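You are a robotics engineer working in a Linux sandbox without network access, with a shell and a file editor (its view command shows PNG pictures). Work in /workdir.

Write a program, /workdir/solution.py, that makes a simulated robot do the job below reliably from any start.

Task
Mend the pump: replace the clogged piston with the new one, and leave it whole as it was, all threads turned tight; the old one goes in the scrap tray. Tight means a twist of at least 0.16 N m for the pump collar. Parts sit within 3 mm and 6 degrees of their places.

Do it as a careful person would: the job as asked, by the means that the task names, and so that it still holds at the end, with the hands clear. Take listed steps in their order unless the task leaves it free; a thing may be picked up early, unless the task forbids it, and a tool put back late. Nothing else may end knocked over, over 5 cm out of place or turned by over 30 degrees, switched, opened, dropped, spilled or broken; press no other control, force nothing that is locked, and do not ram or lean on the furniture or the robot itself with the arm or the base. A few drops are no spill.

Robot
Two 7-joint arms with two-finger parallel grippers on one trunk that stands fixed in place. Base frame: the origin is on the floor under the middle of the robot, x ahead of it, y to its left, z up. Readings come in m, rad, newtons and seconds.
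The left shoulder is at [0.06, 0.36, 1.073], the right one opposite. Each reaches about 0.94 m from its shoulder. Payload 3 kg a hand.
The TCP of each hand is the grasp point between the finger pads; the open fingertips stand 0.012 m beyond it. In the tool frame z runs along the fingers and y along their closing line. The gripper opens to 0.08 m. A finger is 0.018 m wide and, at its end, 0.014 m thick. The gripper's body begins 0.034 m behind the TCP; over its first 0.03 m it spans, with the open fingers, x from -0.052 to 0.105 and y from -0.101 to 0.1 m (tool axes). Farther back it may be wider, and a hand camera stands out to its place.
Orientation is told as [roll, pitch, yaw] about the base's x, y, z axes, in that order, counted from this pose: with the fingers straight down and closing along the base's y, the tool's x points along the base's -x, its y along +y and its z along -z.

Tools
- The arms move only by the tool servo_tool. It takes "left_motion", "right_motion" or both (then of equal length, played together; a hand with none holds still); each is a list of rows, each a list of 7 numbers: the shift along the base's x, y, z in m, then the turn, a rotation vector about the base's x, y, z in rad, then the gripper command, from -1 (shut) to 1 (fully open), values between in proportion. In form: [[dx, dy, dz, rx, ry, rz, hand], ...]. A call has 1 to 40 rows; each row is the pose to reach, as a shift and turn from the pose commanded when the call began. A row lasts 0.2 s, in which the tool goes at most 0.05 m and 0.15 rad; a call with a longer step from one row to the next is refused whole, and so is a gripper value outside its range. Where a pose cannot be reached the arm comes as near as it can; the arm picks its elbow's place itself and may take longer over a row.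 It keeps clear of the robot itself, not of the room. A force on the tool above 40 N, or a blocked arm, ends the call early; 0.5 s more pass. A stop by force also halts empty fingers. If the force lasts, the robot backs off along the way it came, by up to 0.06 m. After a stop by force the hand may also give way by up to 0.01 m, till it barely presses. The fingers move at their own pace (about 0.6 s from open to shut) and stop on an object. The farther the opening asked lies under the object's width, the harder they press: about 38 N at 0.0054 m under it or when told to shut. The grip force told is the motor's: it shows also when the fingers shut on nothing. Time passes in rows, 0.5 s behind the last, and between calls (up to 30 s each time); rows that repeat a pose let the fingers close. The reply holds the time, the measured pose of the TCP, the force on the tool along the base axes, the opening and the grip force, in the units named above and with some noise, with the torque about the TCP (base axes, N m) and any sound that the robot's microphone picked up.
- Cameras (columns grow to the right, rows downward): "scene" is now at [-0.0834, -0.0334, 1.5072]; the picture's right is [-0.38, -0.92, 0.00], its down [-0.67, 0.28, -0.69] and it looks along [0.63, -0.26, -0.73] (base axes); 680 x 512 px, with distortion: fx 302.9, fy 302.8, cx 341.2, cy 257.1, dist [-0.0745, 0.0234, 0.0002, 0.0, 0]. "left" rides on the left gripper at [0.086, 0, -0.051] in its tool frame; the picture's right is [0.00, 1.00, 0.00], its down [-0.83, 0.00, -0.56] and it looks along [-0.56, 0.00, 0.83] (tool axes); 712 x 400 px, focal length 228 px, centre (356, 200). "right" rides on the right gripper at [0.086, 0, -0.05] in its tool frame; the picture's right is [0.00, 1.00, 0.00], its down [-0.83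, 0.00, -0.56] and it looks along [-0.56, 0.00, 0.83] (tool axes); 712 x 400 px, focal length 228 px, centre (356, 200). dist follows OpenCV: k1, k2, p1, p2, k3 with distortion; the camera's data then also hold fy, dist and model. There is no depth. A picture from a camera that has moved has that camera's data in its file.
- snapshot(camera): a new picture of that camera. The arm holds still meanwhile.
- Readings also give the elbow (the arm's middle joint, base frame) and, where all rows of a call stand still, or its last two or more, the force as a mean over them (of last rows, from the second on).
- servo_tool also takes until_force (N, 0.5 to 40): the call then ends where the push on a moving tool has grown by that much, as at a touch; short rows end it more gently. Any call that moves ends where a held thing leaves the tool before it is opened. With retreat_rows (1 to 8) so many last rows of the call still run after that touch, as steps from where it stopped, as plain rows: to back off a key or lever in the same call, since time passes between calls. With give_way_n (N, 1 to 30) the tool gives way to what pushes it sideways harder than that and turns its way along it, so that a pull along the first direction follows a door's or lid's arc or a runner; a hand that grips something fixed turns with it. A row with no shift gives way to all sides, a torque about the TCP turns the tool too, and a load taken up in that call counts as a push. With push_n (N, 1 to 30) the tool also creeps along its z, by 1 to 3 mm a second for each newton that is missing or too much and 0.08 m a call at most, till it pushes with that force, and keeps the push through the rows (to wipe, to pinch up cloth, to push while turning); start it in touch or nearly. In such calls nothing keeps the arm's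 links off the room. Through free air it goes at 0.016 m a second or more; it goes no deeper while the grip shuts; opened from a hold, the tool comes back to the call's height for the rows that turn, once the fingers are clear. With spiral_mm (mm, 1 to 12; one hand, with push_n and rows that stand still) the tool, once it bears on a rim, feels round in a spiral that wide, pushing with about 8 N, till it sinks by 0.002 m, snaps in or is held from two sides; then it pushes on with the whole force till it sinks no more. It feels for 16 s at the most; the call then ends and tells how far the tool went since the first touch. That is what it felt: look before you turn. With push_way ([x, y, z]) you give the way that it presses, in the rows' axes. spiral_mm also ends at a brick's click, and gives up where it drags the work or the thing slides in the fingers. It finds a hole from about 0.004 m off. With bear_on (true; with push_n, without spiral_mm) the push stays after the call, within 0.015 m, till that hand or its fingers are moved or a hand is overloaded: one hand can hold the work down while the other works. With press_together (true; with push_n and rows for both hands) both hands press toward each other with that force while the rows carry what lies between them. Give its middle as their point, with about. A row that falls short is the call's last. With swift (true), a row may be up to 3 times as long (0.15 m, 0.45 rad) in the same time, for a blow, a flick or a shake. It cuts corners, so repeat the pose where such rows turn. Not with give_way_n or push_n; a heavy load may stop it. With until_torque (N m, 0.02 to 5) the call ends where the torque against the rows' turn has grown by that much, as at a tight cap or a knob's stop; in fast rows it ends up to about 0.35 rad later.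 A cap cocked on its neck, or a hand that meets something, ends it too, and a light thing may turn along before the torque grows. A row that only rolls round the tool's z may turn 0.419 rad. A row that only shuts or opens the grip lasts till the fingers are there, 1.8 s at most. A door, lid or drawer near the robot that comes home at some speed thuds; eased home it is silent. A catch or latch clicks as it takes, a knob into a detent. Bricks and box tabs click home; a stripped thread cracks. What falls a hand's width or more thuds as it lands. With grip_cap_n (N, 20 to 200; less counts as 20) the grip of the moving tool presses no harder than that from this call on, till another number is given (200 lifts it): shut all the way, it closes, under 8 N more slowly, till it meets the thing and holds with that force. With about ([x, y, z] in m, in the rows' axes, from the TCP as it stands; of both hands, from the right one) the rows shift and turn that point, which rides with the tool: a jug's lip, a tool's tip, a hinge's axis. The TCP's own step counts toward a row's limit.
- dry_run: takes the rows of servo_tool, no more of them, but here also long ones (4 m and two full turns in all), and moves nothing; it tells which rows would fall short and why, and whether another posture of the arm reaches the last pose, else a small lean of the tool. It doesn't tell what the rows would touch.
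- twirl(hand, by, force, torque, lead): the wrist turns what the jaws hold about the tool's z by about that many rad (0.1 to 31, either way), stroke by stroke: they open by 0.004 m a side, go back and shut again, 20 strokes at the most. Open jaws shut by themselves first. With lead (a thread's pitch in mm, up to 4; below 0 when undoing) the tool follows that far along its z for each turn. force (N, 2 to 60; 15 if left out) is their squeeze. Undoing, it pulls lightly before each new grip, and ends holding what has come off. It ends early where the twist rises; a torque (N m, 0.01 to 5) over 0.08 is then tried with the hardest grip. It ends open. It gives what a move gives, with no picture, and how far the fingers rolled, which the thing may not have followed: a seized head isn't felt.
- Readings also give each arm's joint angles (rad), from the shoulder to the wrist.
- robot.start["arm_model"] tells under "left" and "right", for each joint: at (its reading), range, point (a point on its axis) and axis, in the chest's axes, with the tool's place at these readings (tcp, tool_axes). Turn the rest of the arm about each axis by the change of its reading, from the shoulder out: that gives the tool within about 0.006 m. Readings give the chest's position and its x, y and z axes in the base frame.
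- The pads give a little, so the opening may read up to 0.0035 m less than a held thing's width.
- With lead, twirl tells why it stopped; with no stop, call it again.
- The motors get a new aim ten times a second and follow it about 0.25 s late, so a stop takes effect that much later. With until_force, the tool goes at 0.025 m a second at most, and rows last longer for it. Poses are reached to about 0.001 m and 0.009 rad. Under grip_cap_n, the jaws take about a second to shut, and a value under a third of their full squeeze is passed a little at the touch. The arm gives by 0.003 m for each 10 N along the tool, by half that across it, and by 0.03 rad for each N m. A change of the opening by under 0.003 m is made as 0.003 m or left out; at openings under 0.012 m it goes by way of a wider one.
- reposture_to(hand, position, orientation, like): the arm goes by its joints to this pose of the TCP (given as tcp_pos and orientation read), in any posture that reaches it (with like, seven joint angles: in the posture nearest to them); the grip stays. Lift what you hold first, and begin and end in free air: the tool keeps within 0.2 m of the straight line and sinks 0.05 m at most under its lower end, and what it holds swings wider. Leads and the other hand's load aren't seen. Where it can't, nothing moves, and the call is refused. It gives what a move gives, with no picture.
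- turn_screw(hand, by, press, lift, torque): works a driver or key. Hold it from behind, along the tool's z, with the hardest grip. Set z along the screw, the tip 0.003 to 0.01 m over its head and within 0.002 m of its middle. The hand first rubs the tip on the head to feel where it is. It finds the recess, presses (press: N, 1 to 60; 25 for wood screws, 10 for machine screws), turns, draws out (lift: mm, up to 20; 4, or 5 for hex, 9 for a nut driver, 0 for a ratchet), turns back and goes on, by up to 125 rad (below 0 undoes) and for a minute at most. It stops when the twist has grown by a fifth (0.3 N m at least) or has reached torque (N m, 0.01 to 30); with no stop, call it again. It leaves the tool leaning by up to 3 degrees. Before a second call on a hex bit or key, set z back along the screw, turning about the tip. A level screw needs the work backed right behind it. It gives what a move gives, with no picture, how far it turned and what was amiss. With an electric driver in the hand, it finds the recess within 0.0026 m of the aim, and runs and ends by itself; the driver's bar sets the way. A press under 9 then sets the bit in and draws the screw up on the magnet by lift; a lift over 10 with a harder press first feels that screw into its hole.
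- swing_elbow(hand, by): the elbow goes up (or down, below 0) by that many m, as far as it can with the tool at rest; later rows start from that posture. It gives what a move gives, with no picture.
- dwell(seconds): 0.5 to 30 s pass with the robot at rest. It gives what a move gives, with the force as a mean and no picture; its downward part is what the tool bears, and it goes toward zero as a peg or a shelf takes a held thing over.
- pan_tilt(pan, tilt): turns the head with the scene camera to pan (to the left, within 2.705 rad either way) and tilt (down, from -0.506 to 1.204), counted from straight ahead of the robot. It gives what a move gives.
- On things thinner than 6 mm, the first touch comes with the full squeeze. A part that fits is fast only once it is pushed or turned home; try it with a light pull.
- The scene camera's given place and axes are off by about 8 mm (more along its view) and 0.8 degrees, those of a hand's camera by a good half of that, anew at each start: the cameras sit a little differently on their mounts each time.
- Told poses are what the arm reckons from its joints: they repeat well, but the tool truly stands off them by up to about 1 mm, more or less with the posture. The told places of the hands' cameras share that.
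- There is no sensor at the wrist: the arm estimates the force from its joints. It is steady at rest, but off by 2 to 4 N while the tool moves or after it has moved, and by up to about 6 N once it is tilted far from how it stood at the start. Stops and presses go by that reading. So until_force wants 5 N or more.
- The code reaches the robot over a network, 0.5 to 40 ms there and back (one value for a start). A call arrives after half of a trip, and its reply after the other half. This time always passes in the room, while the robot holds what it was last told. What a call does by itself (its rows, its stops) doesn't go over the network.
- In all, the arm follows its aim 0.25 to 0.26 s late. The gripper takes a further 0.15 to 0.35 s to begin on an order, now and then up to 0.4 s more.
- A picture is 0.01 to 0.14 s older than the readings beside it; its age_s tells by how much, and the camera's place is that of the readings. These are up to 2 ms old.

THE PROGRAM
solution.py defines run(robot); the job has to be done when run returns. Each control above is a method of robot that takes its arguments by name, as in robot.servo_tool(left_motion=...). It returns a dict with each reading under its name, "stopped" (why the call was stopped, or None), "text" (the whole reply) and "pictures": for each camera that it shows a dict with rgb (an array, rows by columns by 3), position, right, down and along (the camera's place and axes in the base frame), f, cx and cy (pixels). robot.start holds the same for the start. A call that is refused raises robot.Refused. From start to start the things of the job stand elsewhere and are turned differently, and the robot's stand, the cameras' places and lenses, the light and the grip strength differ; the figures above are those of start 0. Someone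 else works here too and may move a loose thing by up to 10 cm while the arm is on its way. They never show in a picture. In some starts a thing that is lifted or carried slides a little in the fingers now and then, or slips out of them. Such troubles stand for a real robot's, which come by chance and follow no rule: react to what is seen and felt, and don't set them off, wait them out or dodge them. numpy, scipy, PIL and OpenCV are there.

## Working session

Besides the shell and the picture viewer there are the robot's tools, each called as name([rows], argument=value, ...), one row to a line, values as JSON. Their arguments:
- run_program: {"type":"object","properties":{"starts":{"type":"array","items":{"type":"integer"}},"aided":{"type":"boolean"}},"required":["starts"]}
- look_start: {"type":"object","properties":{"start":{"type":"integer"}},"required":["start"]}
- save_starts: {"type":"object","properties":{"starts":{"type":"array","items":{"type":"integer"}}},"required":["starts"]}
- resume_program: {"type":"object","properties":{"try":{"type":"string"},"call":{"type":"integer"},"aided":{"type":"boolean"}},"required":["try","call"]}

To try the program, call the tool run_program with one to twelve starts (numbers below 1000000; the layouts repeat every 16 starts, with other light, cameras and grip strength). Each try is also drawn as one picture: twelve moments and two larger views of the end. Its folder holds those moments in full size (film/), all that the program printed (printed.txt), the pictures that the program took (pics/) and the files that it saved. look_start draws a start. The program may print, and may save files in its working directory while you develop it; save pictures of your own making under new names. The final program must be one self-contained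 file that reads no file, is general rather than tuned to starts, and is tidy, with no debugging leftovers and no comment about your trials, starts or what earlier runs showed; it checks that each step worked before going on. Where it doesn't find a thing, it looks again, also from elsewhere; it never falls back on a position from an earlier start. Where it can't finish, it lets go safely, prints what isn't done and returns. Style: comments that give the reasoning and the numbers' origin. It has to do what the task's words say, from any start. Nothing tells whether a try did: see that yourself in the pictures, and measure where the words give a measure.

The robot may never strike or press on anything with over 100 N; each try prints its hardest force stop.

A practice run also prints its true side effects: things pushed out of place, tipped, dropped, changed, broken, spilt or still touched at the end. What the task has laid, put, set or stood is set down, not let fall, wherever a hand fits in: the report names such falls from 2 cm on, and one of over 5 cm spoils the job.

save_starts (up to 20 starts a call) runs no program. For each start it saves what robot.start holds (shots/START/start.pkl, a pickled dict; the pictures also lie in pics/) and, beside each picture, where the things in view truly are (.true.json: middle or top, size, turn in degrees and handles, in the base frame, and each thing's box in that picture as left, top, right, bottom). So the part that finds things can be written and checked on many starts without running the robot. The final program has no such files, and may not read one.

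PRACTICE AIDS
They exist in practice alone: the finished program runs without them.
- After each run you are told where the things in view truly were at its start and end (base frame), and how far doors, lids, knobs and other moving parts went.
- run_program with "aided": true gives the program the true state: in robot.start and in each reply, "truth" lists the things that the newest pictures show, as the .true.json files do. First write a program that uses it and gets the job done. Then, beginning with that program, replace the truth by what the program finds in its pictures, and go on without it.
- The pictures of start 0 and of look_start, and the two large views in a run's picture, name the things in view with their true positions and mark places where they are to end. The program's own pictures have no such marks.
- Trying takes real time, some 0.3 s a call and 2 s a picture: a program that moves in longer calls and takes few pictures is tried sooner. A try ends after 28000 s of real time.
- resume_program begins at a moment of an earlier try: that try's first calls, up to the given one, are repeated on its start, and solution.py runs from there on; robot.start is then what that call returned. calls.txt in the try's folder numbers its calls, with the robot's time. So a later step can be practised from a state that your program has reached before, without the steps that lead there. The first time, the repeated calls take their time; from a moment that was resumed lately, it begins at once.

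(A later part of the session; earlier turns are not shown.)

run_program(starts=[1,2,5,8,10,12], aided=true)

```text
start 1: the program ran to its end; ended at 263 s after 174 calls; force stops 0; side effects: none; picture: runs/013_start1/film.png
truly, at the start (base frame, m): new piston middle [0.671, -0.097, 0.782], turned 163.0 degrees; pump collar middle [0.75, -0.01, 0.834], turned 0.0 degrees; pump head middle [0.75, -0.03, 0.884], turned 0.0 degrees; clogged piston middle [0.75, -0.01, 0.84], turned 0.0 degrees; scrap top [0.49, -0.01, 0.744], turned 0.0 degrees; leaflet middle [0.705, 0.401, 0.873], turned 180.0 degrees; leaflet middle [0.729, 0.175, 0.873], turned 3.0 degrees; scrap tray middle [0.49, -0.01, 0.755], turned 0.0 degrees
truly, at the end (base frame, m): new piston middle [0.75, -0.01, 0.84], turned 167.0 degrees; pump collar middle [0.75, -0.01, 0.834], turned -107.0 degrees; pump head middle [0.75, -0.03, 0.884], turned 1.0 degrees; clogged piston middle [0.489, -0.011, 0.786], turned -1.0 degrees; scrap top [0.49, -0.01, 0.744], turned 0.0 degrees; leaflet middle [0.729, 0.175, 0.873], turned 3.0 degrees; scrap tray middle [0.49, -0.01, 0.755], turned 0.0 degrees; splash guard middle [0.41, 0.542, 0.793], turned 180.0 degrees; splash guard middle [0.41, 0.577, 0.793], turned 180.0 degrees; splash guard middle [0.41, 0.612, 0.793], turned 180.0 degrees; splash guard middle [0.41, 0.647, 0.793], turned 180.0 degrees; leaflet middle [0.705, 0.401, 0.873], turned 180.0 degrees
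.6  1.5] op 0.0524 q [0.136, 1.096, 0.588, 1.045, -0.572, 1.154, -2.972]
turned t 185.0 p [ 0.7502 -0.0107  0.8517] yaw -1.138 Tz 0.16 F [-2.9 -4.6  0.8] op 0.0524 q [0.571, 1.005, -0.166, 1.082, 0.155, 1.063, 1.543]
collar_turned t 185.0 tcp [ 0.7502 -0.0107  0.8517] op 0.0524 29.9 | [0.75, -0.01, 0.84] -176.0 0
grip t 192.0 p [ 0.7508 -0.0104  0.8529] yaw -2.62 Tz -0.03 F [ 0.  -0.1 -0.6] op 0.0529 q [0.136, 1.094, 0.579, 1.051, -0.555, 1.143, -2.981]
turned t 195.8 p [ 0.75   -0.0104  0.8512] yaw -1.135 Tz 0.13 F [-1.1 -1.3  1. ] op 0.0529 q [0.574, 1.016, -0.176, 1.066, 0.171, 1.08, 1.534]
collar_turned t 195.8 tcp [ 0.75   -0.0104  0.8512] op 0.0529 30.4 | [0.75, -0.01, 0.837] -91.0 0
twirl t 220.4 p [ 0.75   -0.0111  0.8507] yaw 0.815 Tz 0.01 F [0.2 1.4 0. ] op 0.0667 q [0.384, 1.004, 0.138, 1.086, -0.133, 1.061, -0.291]
     > fingers rolled: 6.004
     > strokes: 3
collar_turned t 220.4 tcp [ 0.75   -0.0111  0.8507] op 0.0667 0.1 | [0.75, -0.01, 0.834] -75.0 0
twirl t 236.3 p [ 0.7498 -0.0111  0.8535] yaw 0.975 Tz 0.05 F [-0.1 -0.9  0.3] op 0.0656 q [0.365, 0.998, 0.168, 1.094, -0.159, 1.058, -0.442]
     > fingers rolled: 0.82
     > strokes: 2
     > stopped: the twist at the wrist rose to the torque asked for
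collar_turned t 236.3 tcp [ 0.7498 -0.0111  0.8535] op 0.0656 0.0 | [0.75, -0.01, 0.834] -107.0 0
grip t 237.9 p [ 0.7497 -0.0111  0.8535] yaw 0.975 Tz 0.08 F [-0.3 -0.9  0.4] op 0.0505 q [0.365, 0.998, 0.168, 1.094, -0.159, 1.058, -0.442]
proof t 238.8 p [ 0.7498 -0.011   0.8534] yaw 0.974 Tz 0.0 F [ 0.1 -0.5  0.7] op 0.0505 q [0.365, 0.998, 0.168, 1.094, -0.157, 1.058, -0.44]
     > stopped in row 3 (right hand): the torque grew by the amount asked; the commanded pose is now the measured one
collar_proof t 238.8 tcp [ 0.7498 -0.011   0.8534] op 0.0505 30.1 | [0.75, -0.01, 0.834] -107.0 0
collar_done t 241.1 tcp [ 0.7499 -0.0108  0.9234] op 0.0794 0.0 | [0.75, -0.01, 0.84] 167.0 0
head_pre2 t 244.9 tcp [ 0.4497 -0.1203  0.8096] op 0.0794 0.0 | [0.45, -0.14, 0.752] 0.0 0
head_grip2 t 249.1 tcp [ 0.4497 -0.1197  0.7554] op 0.0316 30.4 | [0.449, -0.14, 0.752] 0.0 0
head_hover t 254.1 tcp [ 0.75   -0.0094  0.9154] op 0.0316 30.0 | [0.75, -0.03, 0.912] 1.0 1
head_touch t 257.7 tcp [ 0.7504 -0.0091  0.8889] op 0.0316 30.5 | [0.75, -0.03, 0.886] 1.0 1
     > heard: snap
head_pushed t 259.8 tcp [ 0.7501 -0.0095  0.8878] op 0.0316 29.7 | [0.75, -0.03, 0.884] 1.0 0
end t 263.1 tcp [ 0.7513 -0.0086  0.948 ] op 0.0799 0.1 | [0.75, -0.03, 0.884] 1.0 0

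start 2: the program ran to its end; ended at 270 s after 175 calls; force stops 0; side effects: none; picture: runs/013_start2/film.png
truly, at the start (base frame, m): new piston middle [0.891, -0.462, 0.782], turned 105.0 degrees; pump collar middle [0.7, -0.29, 0.834], turned -45.0 degrees; pump head middle [0.686, -0.304, 0.884], turned -45.0 degrees; clogged piston middle [0.7, -0.29, 0.84], turned -45.0 degrees; scrap top [0.516, -0.106, 0.744], turned -45.0 degrees; scrap tray middle [0.516, -0.106, 0.755], turned -45.0 degrees; leaflet middle [0.791, -0.128, 0.873], turned -46.0 degrees
truly, at the end (base frame, m): new piston middle [0.7, -0.29, 0.84], turned 119.0 degrees; pump collar middle [0.7, -0.29, 0.834], turned -176.0 degrees; pump head middle [0.686, -0.304, 0.884], turned -45.0 degrees; clogged piston middle [0.516, -0.105, 0.786], turned -45.0 degrees; scrap top [0.516, -0.106, 0.744], turned -45.0 degrees; leaflet middle [0.791, -0.128, 0.873], turned -46.0 degrees; scrap tray middle [0.516, -0.106, 0.755], turned -45.0 degrees; leaflet middle [0.959, 0.033, 0.873], turned 135.0 degrees
7, 0.833, 0.89, 1.796, -0.801, 0.927, -2.724]
turned t 190.0 p [ 0.7008 -0.2911  0.8518] yaw -1.499 Tz 0.03 F [ 0.8 -1.5 -0.2] op 0.0517 q [0.047, 0.574, 0.065, 1.85, -0.061, 0.712, 1.648]
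collar_turned t 190.0 tcp [ 0.7008 -0.2911  0.8518] op 0.0517 29.0 | [0.7, -0.29, 0.84] 140.0 0
grip t 196.4 p [ 0.6997 -0.2903  0.8536] yaw -2.981 Tz -0.18 F [-1.3 -3.4 -0.1] op 0.052 q [-0.682, 0.84, 0.902, 1.801, -0.822, 0.922, -2.709]
turned t 201.5 p [ 0.7008 -0.2912  0.8515] yaw -1.49 Tz -0.13 F [ 0.  -2.4 -0.2] op 0.0517 q [0.045, 0.576, 0.065, 1.848, -0.047, 0.714, 1.625]
collar_turned t 201.5 tcp [ 0.7008 -0.2912  0.8515] op 0.0517 28.9 | [0.7, -0.29, 0.838] -134.0 0
twirl t 226.2 p [ 0.7006 -0.2906  0.8515] yaw 0.443 Tz -0.17 F [-1.2 -0.4  0.4] op 0.0665 q [-0.115, 0.595, 0.237, 1.836, -0.182, 0.742, -0.225]
     > fingers rolled: 6.004
     > strokes: 3
collar_turned t 226.2 tcp [ 0.7006 -0.2906  0.8515] op 0.0665 0.1 | [0.7, -0.29, 0.835] -118.0 0
twirl t 242.1 p [ 0.7007 -0.2904  0.8536] yaw -0.998 Tz -0.16 F [-0.1 -0.9 -2. ] op 0.0658 q [0.154, 0.572, -0.047, 1.847, 0.035, 0.723, 1.086]
     > fingers rolled: 1.117
     > strokes: 3
     > stopped: the twist at the wrist rose to the torque asked for
collar_turned t 242.1 tcp [ 0.7007 -0.2904  0.8536] op 0.0658 0.0 | [0.7, -0.29, 0.834] -176.0 0
grip t 243.8 p [ 0.7007 -0.2904  0.8536] yaw -0.998 Tz -0.16 F [ 0.1 -1.  -2. ] op 0.0517 q [0.154, 0.574, -0.047, 1.845, 0.035, 0.724, 1.086]
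proof t 244.9 p [ 0.7006 -0.2904  0.8536] yaw -1.019 Tz -0.14 F [ 0.3 -1.  -2. ] op 0.0517 q [0.157, 0.574, -0.051, 1.845, 0.038, 0.724, 1.105]
     > stopped in row 3 (right hand): the torque grew by the amount asked; the commanded pose is now the measured one
collar_proof t 244.9 tcp [ 0.7006 -0.2904  0.8536] op 0.0517 28.8 | [0.7, -0.29, 0.834] -176.0 0
collar_done t 247.2 tcp [ 0.7006 -0.2901  0.924 ] op 0.0798 0.0 | [0.7, -0.29, 0.84] 119.0 0
head_pre2 t 252.3 tcp [ 0.4582 -0.2047  0.8097] op 0.0798 0.0 | [0.444, -0.219, 0.752] -45.0 0
head_grip2 t 256.5 tcp [ 0.4587 -0.2055  0.7546] op 0.0315 29.1 | [0.444, -0.219, 0.752] -45.0 0
head_hover t 261.3 tcp [ 0.7002 -0.2891  0.9152] op 0.0315 28.9 | [0.686, -0.302, 0.913] -45.0 1
head_touch t 265.0 tcp [ 0.7002 -0.2912  0.8883] op 0.0315 29.2 | [0.686, -0.304, 0.886] -45.0 1
     > heard: snap
head_pushed t 266.9 tcp [ 0.7001 -0.2911  0.887 ] op 0.0315 29.3 | [0.686, -0.304, 0.884] -45.0 0
end t 270.4 tcp [ 0.7001 -0.2914  0.9473] op 0.08 0.1 | [0.686, -0.304, 0.884] -45.0 0

start 5: the program ran to its end; ended at 312 s after 177 calls; force stops 0; side effects: none; picture: runs/013_start5/film.png
truly, at the start (base frame, m): new piston middle [0.673, -0.159, 0.782], turned 135.0 degrees; pump collar middle [0.7, -0.06, 0.834], turned 0.0 degrees; pump head middle [0.7, -0.08, 0.884], turned 0.0 degrees; clogged piston middle [0.7, -0.06, 0.84], turned 0.0 degrees; scrap top [0.44, -0.06, 0.744], turned 0.0 degrees; scrap tray middle [0.44, -0.06, 0.755], turned 0.0 degrees; leaflet middle [0.793, 0.095, 0.873], turned 0.0 degrees; leaflet middle [0.655, 0.351, 0.873], turned -180.0 degrees
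truly, at the end (base frame, m): new piston middle [0.853, -0.126, 0.751], turned -177.0 degrees; pump collar middle [0.745, -0.152, 0.75], turned 36.0 degrees; pump head middle [0.806, -0.134, 0.752], turned 48.0 degrees; clogged piston middle [0.699, -0.06, 0.84], turned -171.0 degrees; scrap top [0.44, -0.06, 0.744], turned 0.0 degrees; leaflet middle [0.793, 0.095, 0.873], turned 0.0 degrees; large mixing cup middle [1.1, 0.14, 0.794], turned -96.0 degrees; splash guard middle [0.36, 0.493, 0.793], turned -180.0 degrees; splash guard middle [0.36, 0.528, 0.793], turned -180.0 degrees; splash guard middle [0.36, 0.562, 0.793], turned -180.0 degrees; splash guard middle [0.36, 0.597, 0.793], turned -180.0 degrees; scrap tray middle [0.44, -0.06, 0.755], turned 0.0 degrees
 t 187.4 tcp [ 0.7011 -0.0601  0.8528] op 0.0135 26.4 | [0.745, -0.152, 0.75] 36.0 180
grip t 194.7 p [ 0.7001 -0.0595  0.8523] yaw -2.648 Tz -0.02 F [ 0.7  2.3 -0.9] op 0.0135 q [-0.115, 0.908, 0.714, 1.508, -0.668, 0.979, -2.845]
turned t 197.6 p [ 0.7002 -0.0599  0.8523] yaw -1.173 Tz -0.02 F [ 1.5 -0.7  4.2] op 0.0133 q [0.534, 0.749, -0.117, 1.543, 0.106, 0.85, 1.553]
collar_turned t 197.6 tcp [ 0.7002 -0.0599  0.8523] op 0.0133 26.2 | [0.745, -0.152, 0.75] 36.0 180
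twirl t 223.6 p [ 0.6997 -0.0606  0.8532] yaw 0.789 Tz -0.07 F [1.5 0.6 0.6] op 0.0222 q [0.267, 0.752, 0.208, 1.548, -0.19, 0.853, -0.243]
     > fingers rolled: 6.004
     > strokes: 3
collar_turned t 223.6 tcp [ 0.6997 -0.0606  0.8532] op 0.0222 0.1 | [0.745, -0.152, 0.75] 36.0 180
twirl t 253.0 p [ 0.7009 -0.0618  0.8535] yaw 1.071 Tz 0.03 F [1.3 0.6 0.8] op 0.0222 q [0.223, 0.763, 0.258, 1.538, -0.218, 0.869, -0.518]
     > fingers rolled: 6.004
     > strokes: 4
collar_turned t 253.0 tcp [ 0.7009 -0.0618  0.8535] op 0.0222 0.1 | [0.745, -0.152, 0.75] 36.0 180
twirl t 282.6 p [ 0.7    -0.0604  0.8521] yaw 1.356 Tz 0.05 F [-1.1 -0.1 -1. ] op 0.0222 q [0.197, 0.775, 0.298, 1.527, -0.271, 0.89, -0.77]
     > fingers rolled: 6.004
     > strokes: 4
collar_turned t 282.6 tcp [ 0.7    -0.0604  0.8521] op 0.0222 0.1 | [0.745, -0.152, 0.75] 36.0 180
grip t 283.8 p [ 0.7001 -0.0604  0.8521] yaw 1.356 Tz 0.05 F [-1.  0. -1.] op 0.0133 q [0.197, 0.775, 0.298, 1.527, -0.271, 0.89, -0.768]
proof t 286.4 p [ 0.6998 -0.0601  0.8521] yaw 1.161 Tz -0.01 F [ 1.1  0.2 -0.2] op 0.0133 q [0.223, 0.768, 0.264, 1.532, -0.234, 0.88, -0.592]
collar_proof t 286.4 tcp [ 0.6998 -0.0601  0.8521] op 0.0133 25.8 | [0.745, -0.152, 0.75] 36.0 180
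collar_done t 289.3 tcp [ 0.6989 -0.0612  0.9224] op 0.0798 0.1 | [0.85, -0.126, 0.751] 174.0 98
head_pre2 t 293.2 tcp [ 0.4    -0.1696  0.811 ] op 0.0798 0.0 | [0.4, -0.19, 0.752] 0.0 0
head_grip2 t 297.3 tcp [ 0.4003 -0.1705  0.7551] op 0.0315 26.3 | [0.4, -0.19, 0.752] 0.0 0
head_hover t 302.4 tcp [ 0.6992 -0.0591  0.9151] op 0.0315 26.0 | [0.699, -0.079, 0.912] 0.0 0
     > right hand out of reach, approached as far as the arm can: row 5 (row 5: the arm is stretched; short by 0.025 m and 0.0 rad)
head_touch t 307.3 tcp [ 0.8272 -0.1167  0.8803] op 0.0315 26.5 | [0.827, -0.136, 0.878] 0.0 0
head_pushed t 308.7 tcp [ 0.8273 -0.1167  0.8753] op 0.0315 26.5 | [0.827, -0.136, 0.873] 0.0 0
end t 312.2 tcp [ 0.8265 -0.1169  0.9354] op 0.0796 0.1 | [0.806, -0.134, 0.752] 48.0 0

start 8: the program ran to its end; ended at 274 s after 174 calls; force stops 1, the hardest at 40 N; side effects: none; picture: runs/013_start8/film.png
truly, at the start (base frame, m): new piston middle [0.764, -0.144, 0.782], turned -147.0 degrees; pump collar middle [0.7, -0.06, 0.834], turned 0.0 degrees; pump head middle [0.7, -0.08, 0.884], turned 0.0 degrees; clogged piston middle [0.7, -0.06, 0.84], turned 0.0 degrees; scrap top [0.44, -0.06, 0.744], turned 0.0 degrees; leaflet middle [0.701, 0.127, 0.873], turned 3.0 degrees; leaflet middle [0.655, 0.351, 0.873], turned 180.0 degrees; scrap tray middle [0.44, -0.06, 0.755], turned 0.0 degrees
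truly, at the end (base frame, m): new piston middle [0.7, -0.061, 0.841], turned -139.0 degrees; pump collar middle [0.7, -0.06, 0.834], turned -101.0 degrees; pump head middle [0.7, -0.08, 0.884], turned 0.0 degrees; clogged piston middle [0.44, -0.06, 0.786], turned 0.0 degrees; scrap top [0.44, -0.06, 0.744], turned 0.0 degrees; leaflet middle [0.701, 0.127, 0.873], turned 3.0 degrees; scrap tray middle [0.44, -0.06, 0.755], turned 0.0 degrees; splash guard middle [0.36, 0.492, 0.793], turned 180.0 degrees; splash guard middle [0.36, 0.527, 0.793], turned 180.0 degrees; splash guard middle [0.36, 0.562, 0.793], turned 180.0 degrees; splash guard middle [0.36, 0.597, 0.793], turned 180.0 degrees; leaflet middle [0.655, 0.351, 0.873], turned 180.0 degrees
aw 0.777 Tz 0.03 F [-0.2  0.3  0.6] op 0.0667 q [0.295, 0.756, 0.175, 1.543, -0.157, 0.852, -0.251]
     > stops so far: 1, the hardest at 40 N
     > fingers rolled: 6.004
     > strokes: 3
collar_turned t 218.9 tcp [ 0.7003 -0.0601  0.8509] op 0.0667 0.0 | [0.7, -0.06, 0.836] 78.0 0
     > stops so far: 1, the hardest at 40 N
twirl t 247.1 p [ 0.7004 -0.0599  0.853 ] yaw 1.115 Tz -0.03 F [ 0.1 -0.6  1.2] op 0.0675 q [0.234, 0.759, 0.248, 1.545, -0.209, 0.855, -0.564]
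     > stops so far: 1, the hardest at 40 N
     > fingers rolled: 3.822
     > strokes: 4
     > stopped: the twist at the wrist rose to the torque asked for
collar_turned t 247.1 tcp [ 0.7004 -0.0599  0.853 ] op 0.0675 0.1 | [0.7, -0.06, 0.834] -101.0 0
grip t 248.8 p [ 0.7004 -0.0599  0.853 ] yaw 1.115 Tz -0.03 F [ 0.  -0.6  1.4] op 0.0504 q [0.234, 0.759, 0.248, 1.545, -0.209, 0.855, -0.564]
     > stops so far: 1, the hardest at 40 N
proof t 249.9 p [ 0.7005 -0.0597  0.853 ] yaw 1.098 Tz -0.1 F [0.6 0.5 1.3] op 0.0506 q [0.236, 0.759, 0.244, 1.546, -0.206, 0.853, -0.548]
     > stops so far: 1, the hardest at 40 N
     > stopped in row 4 (right hand): the torque grew by the amount asked; the commanded pose is now the measured one
collar_proof t 249.9 tcp [ 0.7005 -0.0597  0.853 ] op 0.0506 24.0 | [0.7, -0.06, 0.834] -101.0 0
     > stops so far: 1, the hardest at 40 N
collar_done t 252.1 tcp [ 0.6999 -0.0598  0.9228] op 0.08 0.0 | [0.7, -0.061, 0.84] -139.0 0
     > stops so far: 1, the hardest at 40 N
     > stops so far: 1, the hardest at 40 N
head_pre2 t 255.9 tcp [ 0.4702 -0.1689  0.8101] op 0.08 0.1 | [0.47, -0.189, 0.752] 0.0 0
     > stops so far: 1, the hardest at 40 N
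     > stops so far: 1, the hardest at 40 N
head_grip2 t 260.3 tcp [ 0.4703 -0.1697  0.7559] op 0.0317 24.4 | [0.47, -0.19, 0.752] 0.0 0
     > stops so far: 1, the hardest at 40 N
     > stops so far: 1, the hardest at 40 N
     > stops so far: 1, the hardest at 40 N
head_hover t 265.0 tcp [ 0.7004 -0.0594  0.916 ] op 0.0317 24.0 | [0.7, -0.079, 0.912] 0.0 0
     > stops so far: 1, the hardest at 40 N
     > stops so far: 1, the hardest at 40 N
head_touch t 268.9 tcp [ 0.7003 -0.0608  0.889 ] op 0.0317 24.0 | [0.7, -0.081, 0.885] 0.0 0
     > heard: snap
     > stops so far: 1, the hardest at 40 N
head_pushed t 271.0 tcp [ 0.7002 -0.0602  0.8879] op 0.0317 23.9 | [0.7, -0.08, 0.884] 0.0 0
     > stops so far: 1, the hardest at 40 N
end t 274.0 tcp [ 0.7001 -0.0614  0.9485] op 0.08 0.1 | [0.7, -0.08, 0.884] 0.0 0

start 10: the program ran to its end; ended at 283 s after 174 calls; force stops 0; side effects: none; picture: runs/013_start10/film.png
truly, at the start (base frame, m): new piston middle [0.791, -0.565, 0.782], turned 118.0 degrees; pump collar middle [0.7, -0.29, 0.834], turned -45.0 degrees; pump head middle [0.686, -0.304, 0.884], turned -45.0 degrees; clogged piston middle [0.7, -0.29, 0.84], turned -45.0 degrees; scrap top [0.516, -0.106, 0.744], turned -45.0 degrees; scrap tray middle [0.516, -0.106, 0.755], turned -45.0 degrees; leaflet middle [0.821, -0.14, 0.873], turned -44.0 degrees
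truly, at the end (base frame, m): new piston middle [0.701, -0.29, 0.841], turned 132.0 degrees; pump collar middle [0.7, -0.29, 0.834], turned 60.0 degrees; pump head middle [0.686, -0.304, 0.884], turned -45.0 degrees; clogged piston middle [0.516, -0.105, 0.786], turned -47.0 degrees; scrap top [0.516, -0.106, 0.744], turned -45.0 degrees; leaflet middle [0.821, -0.14, 0.873], turned -44.0 degrees; scrap tray middle [0.516, -0.106, 0.755], turned -45.0 degrees; leaflet middle [0.959, 0.033, 0.873], turned 135.0 degrees
8] op 0.0524 q [-0.602, 0.775, 0.799, 1.803, -0.709, 0.881, -2.766]
turned t 189.8 p [ 0.7001 -0.2902  0.8515] yaw -1.49 Tz 0.07 F [ 0.7 -0.1  1.9] op 0.0524 q [0.169, 0.576, -0.065, 1.848, 0.049, 0.719, 1.569]
collar_turned t 189.8 tcp [ 0.7001 -0.2902  0.8515] op 0.0524 41.3 | [0.7, -0.29, 0.841] 147.0 0
grip t 196.6 p [ 0.7007 -0.2902  0.8535] yaw -2.977 Tz -0.11 F [0.9 0.3 2.2] op 0.0513 q [-0.602, 0.778, 0.801, 1.801, -0.714, 0.883, -2.77]
turned t 200.3 p [ 0.7002 -0.2897  0.8515] yaw -1.496 Tz -0.05 F [-4.   0.6  2.1] op 0.0513 q [0.18, 0.576, -0.075, 1.85, 0.058, 0.716, 1.569]
collar_turned t 200.3 tcp [ 0.7002 -0.2897  0.8515] op 0.0513 42.1 | [0.7, -0.29, 0.839] -128.0 0
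twirl t 225.9 p [ 0.6997 -0.2904  0.8501] yaw 0.455 Tz -0.03 F [0.9 0.1 1.3] op 0.066 q [-0.091, 0.59, 0.213, 1.843, -0.182, 0.73, -0.23]
     > fingers rolled: 6.004
     > strokes: 3
collar_turned t 225.9 tcp [ 0.6997 -0.2904  0.8501] op 0.066 0.1 | [0.7, -0.29, 0.836] -112.0 0
twirl t 255.2 p [ 0.6998 -0.2905  0.8529] yaw 0.794 Tz 0.05 F [3.8 0.2 0.5] op 0.0656 q [-0.084, 0.583, 0.204, 1.85, -0.157, 0.723, -0.588]
     > fingers rolled: 3.543
     > strokes: 4
     > stopped: the twist at the wrist rose to the torque asked for
collar_turned t 255.2 tcp [ 0.6998 -0.2905  0.8529] op 0.0656 0.1 | [0.7, -0.29, 0.834] 62.0 0
grip t 256.9 p [ 0.6998 -0.2905  0.8529] yaw 0.794 Tz 0.04 F [3.8 0.3 0.6] op 0.0503 q [-0.084, 0.583, 0.204, 1.85, -0.157, 0.723, -0.588]
proof t 258.2 p [ 0.6998 -0.2905  0.8529] yaw 0.764 Tz 0.09 F [2.6 1.2 1.1] op 0.0503 q [-0.079, 0.581, 0.199, 1.85, -0.154, 0.723, -0.562]
     > stopped in row 3 (right hand): the torque grew by the amount asked; the commanded pose is now the measured one
collar_proof t 258.2 tcp [ 0.6998 -0.2905  0.8529] op 0.0503 42.1 | [0.7, -0.29, 0.834] 60.0 0
collar_done t 260.5 tcp [ 0.6999 -0.2903  0.9227] op 0.0799 0.0 | [0.701, -0.29, 0.84] 132.0 0
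head_pre2 t 264.2 tcp [ 0.4602 -0.2031  0.8105] op 0.0799 0.0 | [0.446, -0.218, 0.752] -45.0 0
head_grip2 t 268.4 tcp [ 0.4598 -0.2044  0.7554] op 0.0313 41.8 | [0.445, -0.218, 0.752] -45.0 0
head_hover t 273.3 tcp [ 0.6998 -0.2892  0.9153] op 0.0313 41.9 | [0.686, -0.303, 0.912] -45.0 0
head_touch t 276.8 tcp [ 0.7005 -0.2905  0.8903] op 0.0313 42.1 | [0.686, -0.304, 0.887] -45.0 0
     > heard: snap
head_pushed t 279.0 tcp [ 0.7003 -0.2903  0.8876] op 0.0313 42.1 | [0.686, -0.304, 0.884] -45.0 0
end t 282.5 tcp [ 0.701  -0.2903  0.9477] op 0.0799 0.0 | [0.686, -0.304, 0.884] -45.0 0

start 12: the program ran to its end; ended at 278 s after 174 calls; force stops 0; side effects: none; picture: runs/013_start12/film.png
truly, at the start (base frame, m): new piston middle [0.81, -0.057, 0.782], turned 133.0 degrees; pump collar middle [0.7, -0.01, 0.834], turned 0.0 degrees; pump head middle [0.7, -0.03, 0.884], turned 0.0 degrees; clogged piston middle [0.7, -0.01, 0.84], turned 0.0 degrees; scrap top [0.44, -0.01, 0.744], turned 0.0 degrees; leaflet middle [0.621, 0.176, 0.873], turned 2.0 degrees; leaflet middle [0.655, 0.401, 0.873], turned -180.0 degrees; scrap tray middle [0.44, -0.01, 0.755], turned 0.0 degrees
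truly, at the end (base frame, m): new piston middle [0.866, 0.1, 0.751], turned -51.0 degrees; pump collar middle [0.7, -0.01, 0.834], turned 101.0 degrees; pump head middle [0.798, -0.006, 0.752], turned 147.0 degrees; clogged piston middle [0.441, -0.009, 0.786], turned 0.0 degrees; scrap top [0.44, -0.01, 0.744], turned 0.0 degrees; leaflet middle [0.621, 0.176, 0.873], turned 2.0 degrees; scrap tray middle [0.44, -0.01, 0.755], turned 0.0 degrees; large mixing cup middle [1.1, 0.19, 0.794], turned -96.0 degrees; splash guard middle [0.36, 0.543, 0.793], turned -180.0 degrees; splash guard middle [0.36, 0.578, 0.793], turned -180.0 degrees; splash guard middle [0.36, 0.612, 0.793], turned -180.0 degrees; splash guard middle [0.36, 0.647, 0.793], turned -180.0 degrees
.6  1.2] op 0.0521 q [0.007, 0.956, 0.682, 1.388, -0.649, 1.021, -2.869]
turned t 186.4 p [ 0.7    -0.0102  0.8506] yaw -1.099 Tz 0.09 F [0.4 1.7 1.1] op 0.0521 q [0.593, 0.824, -0.122, 1.41, 0.117, 0.913, 1.539]
collar_turned t 186.4 tcp [ 0.7    -0.0102  0.8506] op 0.0521 26.6 | [0.7, -0.01, 0.841] -171.0 0
grip t 192.9 p [ 0.6997 -0.0098  0.8527] yaw -2.59 Tz -0.05 F [0.6 2.9 0.8] op 0.0525 q [0.007, 0.963, 0.686, 1.377, -0.646, 1.031, -2.876]
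turned t 195.8 p [ 0.6997 -0.0101  0.8506] yaw -1.103 Tz -0.04 F [-3.7  1.9  0.7] op 0.0525 q [0.593, 0.826, -0.12, 1.408, 0.113, 0.915, 1.545]
collar_turned t 195.8 tcp [ 0.6997 -0.0101  0.8506] op 0.0525 26.2 | [0.7, -0.01, 0.839] -85.0 0
twirl t 221.1 p [ 0.6998 -0.0102  0.8506] yaw 0.848 Tz -0.04 F [-0.3 -0.1  0.7] op 0.0667 q [0.344, 0.836, 0.206, 1.4, -0.185, 0.93, -0.253]
     > fingers rolled: 6.004
     > strokes: 3
collar_turned t 221.1 tcp [ 0.6998 -0.0102  0.8506] op 0.0667 0.0 | [0.7, -0.01, 0.836] -70.0 0
twirl t 248.0 p [ 0.6999 -0.0094  0.8512] yaw 1.299 Tz 0.02 F [ 0.2 -1.4  0.8] op 0.0667 q [0.293, 0.846, 0.276, 1.398, -0.262, 0.937, -0.661]
     > fingers rolled: 3.229
     > strokes: 4
     > stopped: the twist at the wrist rose to the torque asked for
collar_turned t 248.0 tcp [ 0.6999 -0.0094  0.8512] op 0.0667 0.1 | [0.7, -0.01, 0.834] 102.0 0
grip t 249.6 p [ 0.7    -0.0094  0.8512] yaw 1.3 Tz 0.01 F [ 0.4 -1.4  0.8] op 0.0528 q [0.293, 0.846, 0.276, 1.398, -0.262, 0.937, -0.663]
proof t 252.9 p [ 0.7001 -0.0092  0.8512] yaw 1.114 Tz 0.16 F [-0.2 -1.3 -0.6] op 0.0525 q [0.318, 0.843, 0.244, 1.396, -0.23, 0.935, -0.492]
collar_proof t 252.9 tcp [ 0.7001 -0.0092  0.8512] op 0.0525 26.0 | [0.7, -0.01, 0.834] 101.0 0
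collar_done t 255.4 tcp [ 0.6998 -0.0097  0.9209] op 0.0799 0.1 | [0.789, -0.008, 0.753] -145.0 95
head_pre2 t 259.1 tcp [ 0.4696 -0.1185  0.81  ] op 0.0799 0.1 | [0.47, -0.139, 0.752] 0.0 0
head_grip2 t 263.9 tcp [ 0.4701 -0.1191  0.7556] op 0.0314 26.9 | [0.47, -0.139, 0.752] 0.0 0
head_hover t 268.7 tcp [ 0.7004 -0.0103  0.9153] op 0.0314 26.8 | [0.7, -0.031, 0.912] 0.0 1
     > right hand out of reach, approached as far as the arm can: row 3 (row 3: the arm is stretched; short by 0.006 m and 0.0 rad)
head_touch t 273.3 tcp [ 0.7831 -0.0072  0.88  ] op 0.0314 27.1 | [0.783, -0.028, 0.876] 0.0 0
head_pushed t 274.6 tcp [ 0.783  -0.0076  0.8748] op 0.0314 26.7 | [0.783, -0.028, 0.871] 0.0 1
end t 278.1 tcp [ 0.783  -0.0086  0.9343] op 0.0795 0.2 | [0.798, -0.006, 0.752] 147.0 180
```

```bash
cd /workdir; ls runs
```

```text
002_start1
003_start0
004_start0
005_start0
006_start0
007_start0
008_start0
009_start0
010_start0
011_start0
012_start3
013_start1
013_start10
013_start12
013_start2
013_start5
013_start8
```

```bash
cd /workdir; f(){ sed 's/ q \[.*\]//' runs/$1/printed.txt | grep -v "stops so far"| cut -c1-190; }; echo 5; f 013_start5 | head -42; echo 12; f 013_start12 | grep -A14 old_pre | tail -11; echo 8; grep -B4 -A3 -m1 "passed its limit" runs/013_start8/printed.txt | cut -c1-200; grep -l "left the\|slip" runs/013*/printed.txt
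```

```text
5
piston rel [-0.027 -0.099  0.782]
head_grip t 36.3 tcp [ 0.6999 -0.0601  0.8874] op 0.0315 25.4 | [0.699, -0.08, 0.884] 0.0 0
head_up t 39.2 tcp [ 0.6997 -0.0605  0.9296] op 0.0315 26.9 | [0.699, -0.08, 0.926] 0.0 0
head_over t 43.2 tcp [ 0.4003 -0.1699  0.7852] op 0.0315 25.9 | [0.4, -0.19, 0.782] 0.0 0
head_parked t 49.1 tcp [ 0.4001 -0.17    0.8098] op 0.0595 0.0 | [0.4, -0.19, 0.752] 0.0 0
palm 0.8479
grip t 61.4 p [ 0.7    -0.0596  0.8493] yaw -1.154 Tz -0.01 F [0.5 0.8 0.6] op 0.0524
undone t 64.3 p [ 0.7014 -0.06    0.8511] yaw -2.641 Tz 0.04 F [ 2.7  1.2 -2.7] op 0.0524
pull t 65.2 p [ 0.7014 -0.06    0.8512] yaw -2.643 Tz 0.05 F [ 5.8  2.  -9.1] op 0.0524
grip t 73.2 p [ 0.7003 -0.0601  0.8492] yaw -1.155 Tz -0.03 F [0.  0.9 0.6] op 0.0519
undone t 76.9 p [ 0.7003 -0.0607  0.8513] yaw -2.644 Tz 0.12 F [-0.7  0.5 -3. ] op 0.0519
pull t 77.8 p [ 0.7003 -0.0608  0.8514] yaw -2.644 Tz 0.09 F [  1.9   2.2 -12.9] op 0.0519
grip t 87.0 p [ 0.7002 -0.0602  0.8505] yaw -1.154 Tz 0.04 F [0.3 1.  0.5] op 0.0515
undone t 89.9 p [ 0.7006 -0.0606  0.8525] yaw -2.635 Tz -0.1 F [ 4.1 -1.1 -2.5] op 0.0515
pull t 90.8 p [ 0.7006 -0.0606  0.8525] yaw -2.635 Tz -0.07 F [ 7.3  0.2 -9.8] op 0.0515
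grip t 98.5 p [ 0.7005 -0.0606  0.8501] yaw -1.161 Tz -0.13 F [ 5.3  1.5 -0.3] op 0.0526
undone t 101.5 p [ 0.6999 -0.0604  0.8523] yaw -2.635 Tz 0.02 F [ 0.7  0.1 -1.2] op 0.0526
pull t 102.4 p [ 0.6999 -0.0605  0.856 ] yaw -2.639 Tz 0.06 F [ 0.9 -0.3 -0.7] op 0.0526
collar_off t 102.4 tcp [ 0.6999 -0.0605  0.856 ] op 0.0526 26.1 | [0.7, -0.06, 0.847] 20.0 0
collar_up t 105.2 tcp [ 0.6997 -0.0606  0.911 ] op 0.0526 26.0 | [0.699, -0.06, 0.902] 20.0 0
collar_over t 110.9 tcp [ 0.4993 -0.1708  0.7897] op 0.0526 25.9 | [0.499, -0.171, 0.781] -99.0 1
collar_parked t 116.9 tcp [ 0.4995 -0.1703  0.8104] op 0.0796 0.0 | [0.501, -0.17, 0.75] -99.0 0
old_pre t 121.0 tcp [ 0.7004 -0.0595  0.9309] op 0.0395 0.0 | [0.7, -0.06, 0.84] -1.0 0
old_grip t 125.0 tcp [ 0.7002 -0.0603  0.8606] op 0.0135 26.2 | [0.7, -0.06, 0.841] -1.0 0
     > stopped in row 7 (right hand): the held thing left the tool; the commanded pose is now the measured one
old_up t 126.8 tcp [ 0.6995 -0.0604  0.9097] op 0.0 20.2 | [0.7, -0.06, 0.84] -16.0 0
old_over t 130.1 tcp [ 0.4398 -0.0595  0.8403] op 0.0 19.9 | [0.7, -0.06, 0.84] -16.0 0
old_parked t 137.6 tcp [ 0.4403 -0.06    0.9296] op 0.0401 0.2 | [0.7, -0.06, 0.84] -16.0 0
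new_far t 141.6 tcp [ 0.6647 -0.1622  0.9499] op 0.0401 0.1 | [0.673, -0.159, 0.782] 135.0 0
new_pre t 142.9 tcp [ 0.6643 -0.1615  0.862 ] op 0.0401 0.1 | [0.673, -0.159, 0.782] 135.0 0
new_at t 145.5 tcp [ 0.6733 -0.1591  0.8034] op 0.0401 0.1 | [0.673, -0.159, 0.782] 135.0 0
new_grip t 147.4 tcp [ 0.6723 -0.1589  0.8032] op 0.0133 25.9 | [0.672, -0.158, 0.783] 136.0 1
new_up t 149.0 tcp [ 0.6534 -0.1589  0.9298] op 0.0133 26.0 | [0.653, -0.159, 0.909] 136.0 1
new_hover t 151.3 tcp [ 0.6997 -0.0589  0.9155] op 0.0133 26.4 | [0.696, -0.06, 0.895] 149.0 10
new_in t 154.0 tcp [ 0.7035 -0.0581  0.9017] op 0.0133 25.3 | [0.697, -0.06, 0.882] 148.0 17
new_left t 156.9 tcp [ 0.7038 -0.0587  0.9513] op 0.0403 0.0 | [0.696, -0.062, 0.882] 149.0 14
collar_pre t 164.1 tcp [ 0.5004 -0.1708  0.8098] op 0.08 0.1 | [0.501, -0.17, 0.75] -99.0 0
collar_grip t 167.9 tcp [ 0.5011 -0.1692  0.7616] op 0.0522 25.5 | [0.501, -0.17, 0.75] -99.0 0
     > heard: thud
collar_hover t 172.5 tcp [ 0.7001 -0.0597  0.9101] op 0.0522 25.9 | [0.7, -0.06, 0.899] -99.0 0
{'name': 'new piston', 'centre': [0.85, -0.126, 0.751], 'size': [0.03, 0.03, 0.085], 'yaw': 174.0, 'tilt': 98, 'foot_top_z': [0.728, 0.775]}
collar_on t 175.5 tcp [ 0.7005 -0.0599  0.8899] op 0.0522 26.4 | [0.7, -0.06, 0.879] -99.0 0
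12
old_parked t 132.7 tcp [ 0.4393 -0.0101  0.9302] op 0.0403 0.0 | [0.441, -0.009, 0.786] 0.0 0
new_far t 137.0 tcp [ 0.7954 -0.0628  0.9491] op 0.0403 0.1 | [0.81, -0.057, 0.782] 133.0 0
new_pre t 138.4 tcp [ 0.7962 -0.0631  0.8613] op 0.0403 0.0 | [0.81, -0.057, 0.782] 133.0 0
new_at t 141.1 tcp [ 0.8101 -0.0569  0.8034] op 0.0403 0.0 | [0.81, -0.057, 0.782] 133.0 0
new_grip t 143.2 tcp [ 0.8101 -0.0569  0.8034] op 0.0135 26.5 | [0.81, -0.057, 0.783] 134.0 0
     > stopped in row 4 (right hand): the held thing left the tool; the commanded pose is now the measured one
new_up t 144.6 tcp [ 0.7936 -0.0576  0.9094] op 0.0 19.2 | [0.789, -0.008, 0.753] -145.0 95
new_hover t 147.0 tcp [ 0.7002 -0.0097  0.9149] op 0.0 19.3 | [0.789, -0.008, 0.753] -145.0 95
new_in t 152.5 tcp [ 0.6115 -0.0127  0.8503] op 0.0 19.3 | [0.789, -0.008, 0.753] -145.0 95
new_left t 155.4 tcp [ 0.6115 -0.0122  0.8995] op 0.0399 0.1 | [0.789, -0.008, 0.753] -145.0 95
collar_pre t 162.8 tcp [ 0.5805 -0.1191  0.8094] op 0.0799 0.0 | [0.581, -0.12, 0.75] -103.0 0
8
old_parked t 131.5 tcp [ 0.4394 -0.0599  0.9303] op 0.0403 0.1 | [0.44, -0.06, 0.786] 0.0 0
new_far t 135.4 tcp [ 0.7558 -0.1472  0.9495] op 0.0403 0.0 | [0.764, -0.144, 0.782] -147.0 0
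new_pre t 136.8 tcp [ 0.7557 -0.146   0.8627] op 0.0403 0.1 | [0.764, -0.144, 0.782] -147.0 0
     > stops so far: 1, the hardest at 40 N
     > stopped in row 6 (right hand): the force on the tool passed its limit at 40 N (the readings are from after the stop); the commanded pose is now the measured one
     > stops so far: 1, the hardest at 40 N
new_at t 139.4 tcp [ 0.7644 -0.1429  0.8069] op 0.0403 0.0 | [0.764, -0.144, 0.782] -147.0 0
new_grip t 141.3 tcp [ 0.7642 -0.1431  0.8068] op 0.0134 23.8 | [0.763, -0.143, 0.783] -147.0 1
runs/013_start12/printed.txt
runs/013_start5/printed.txt
```

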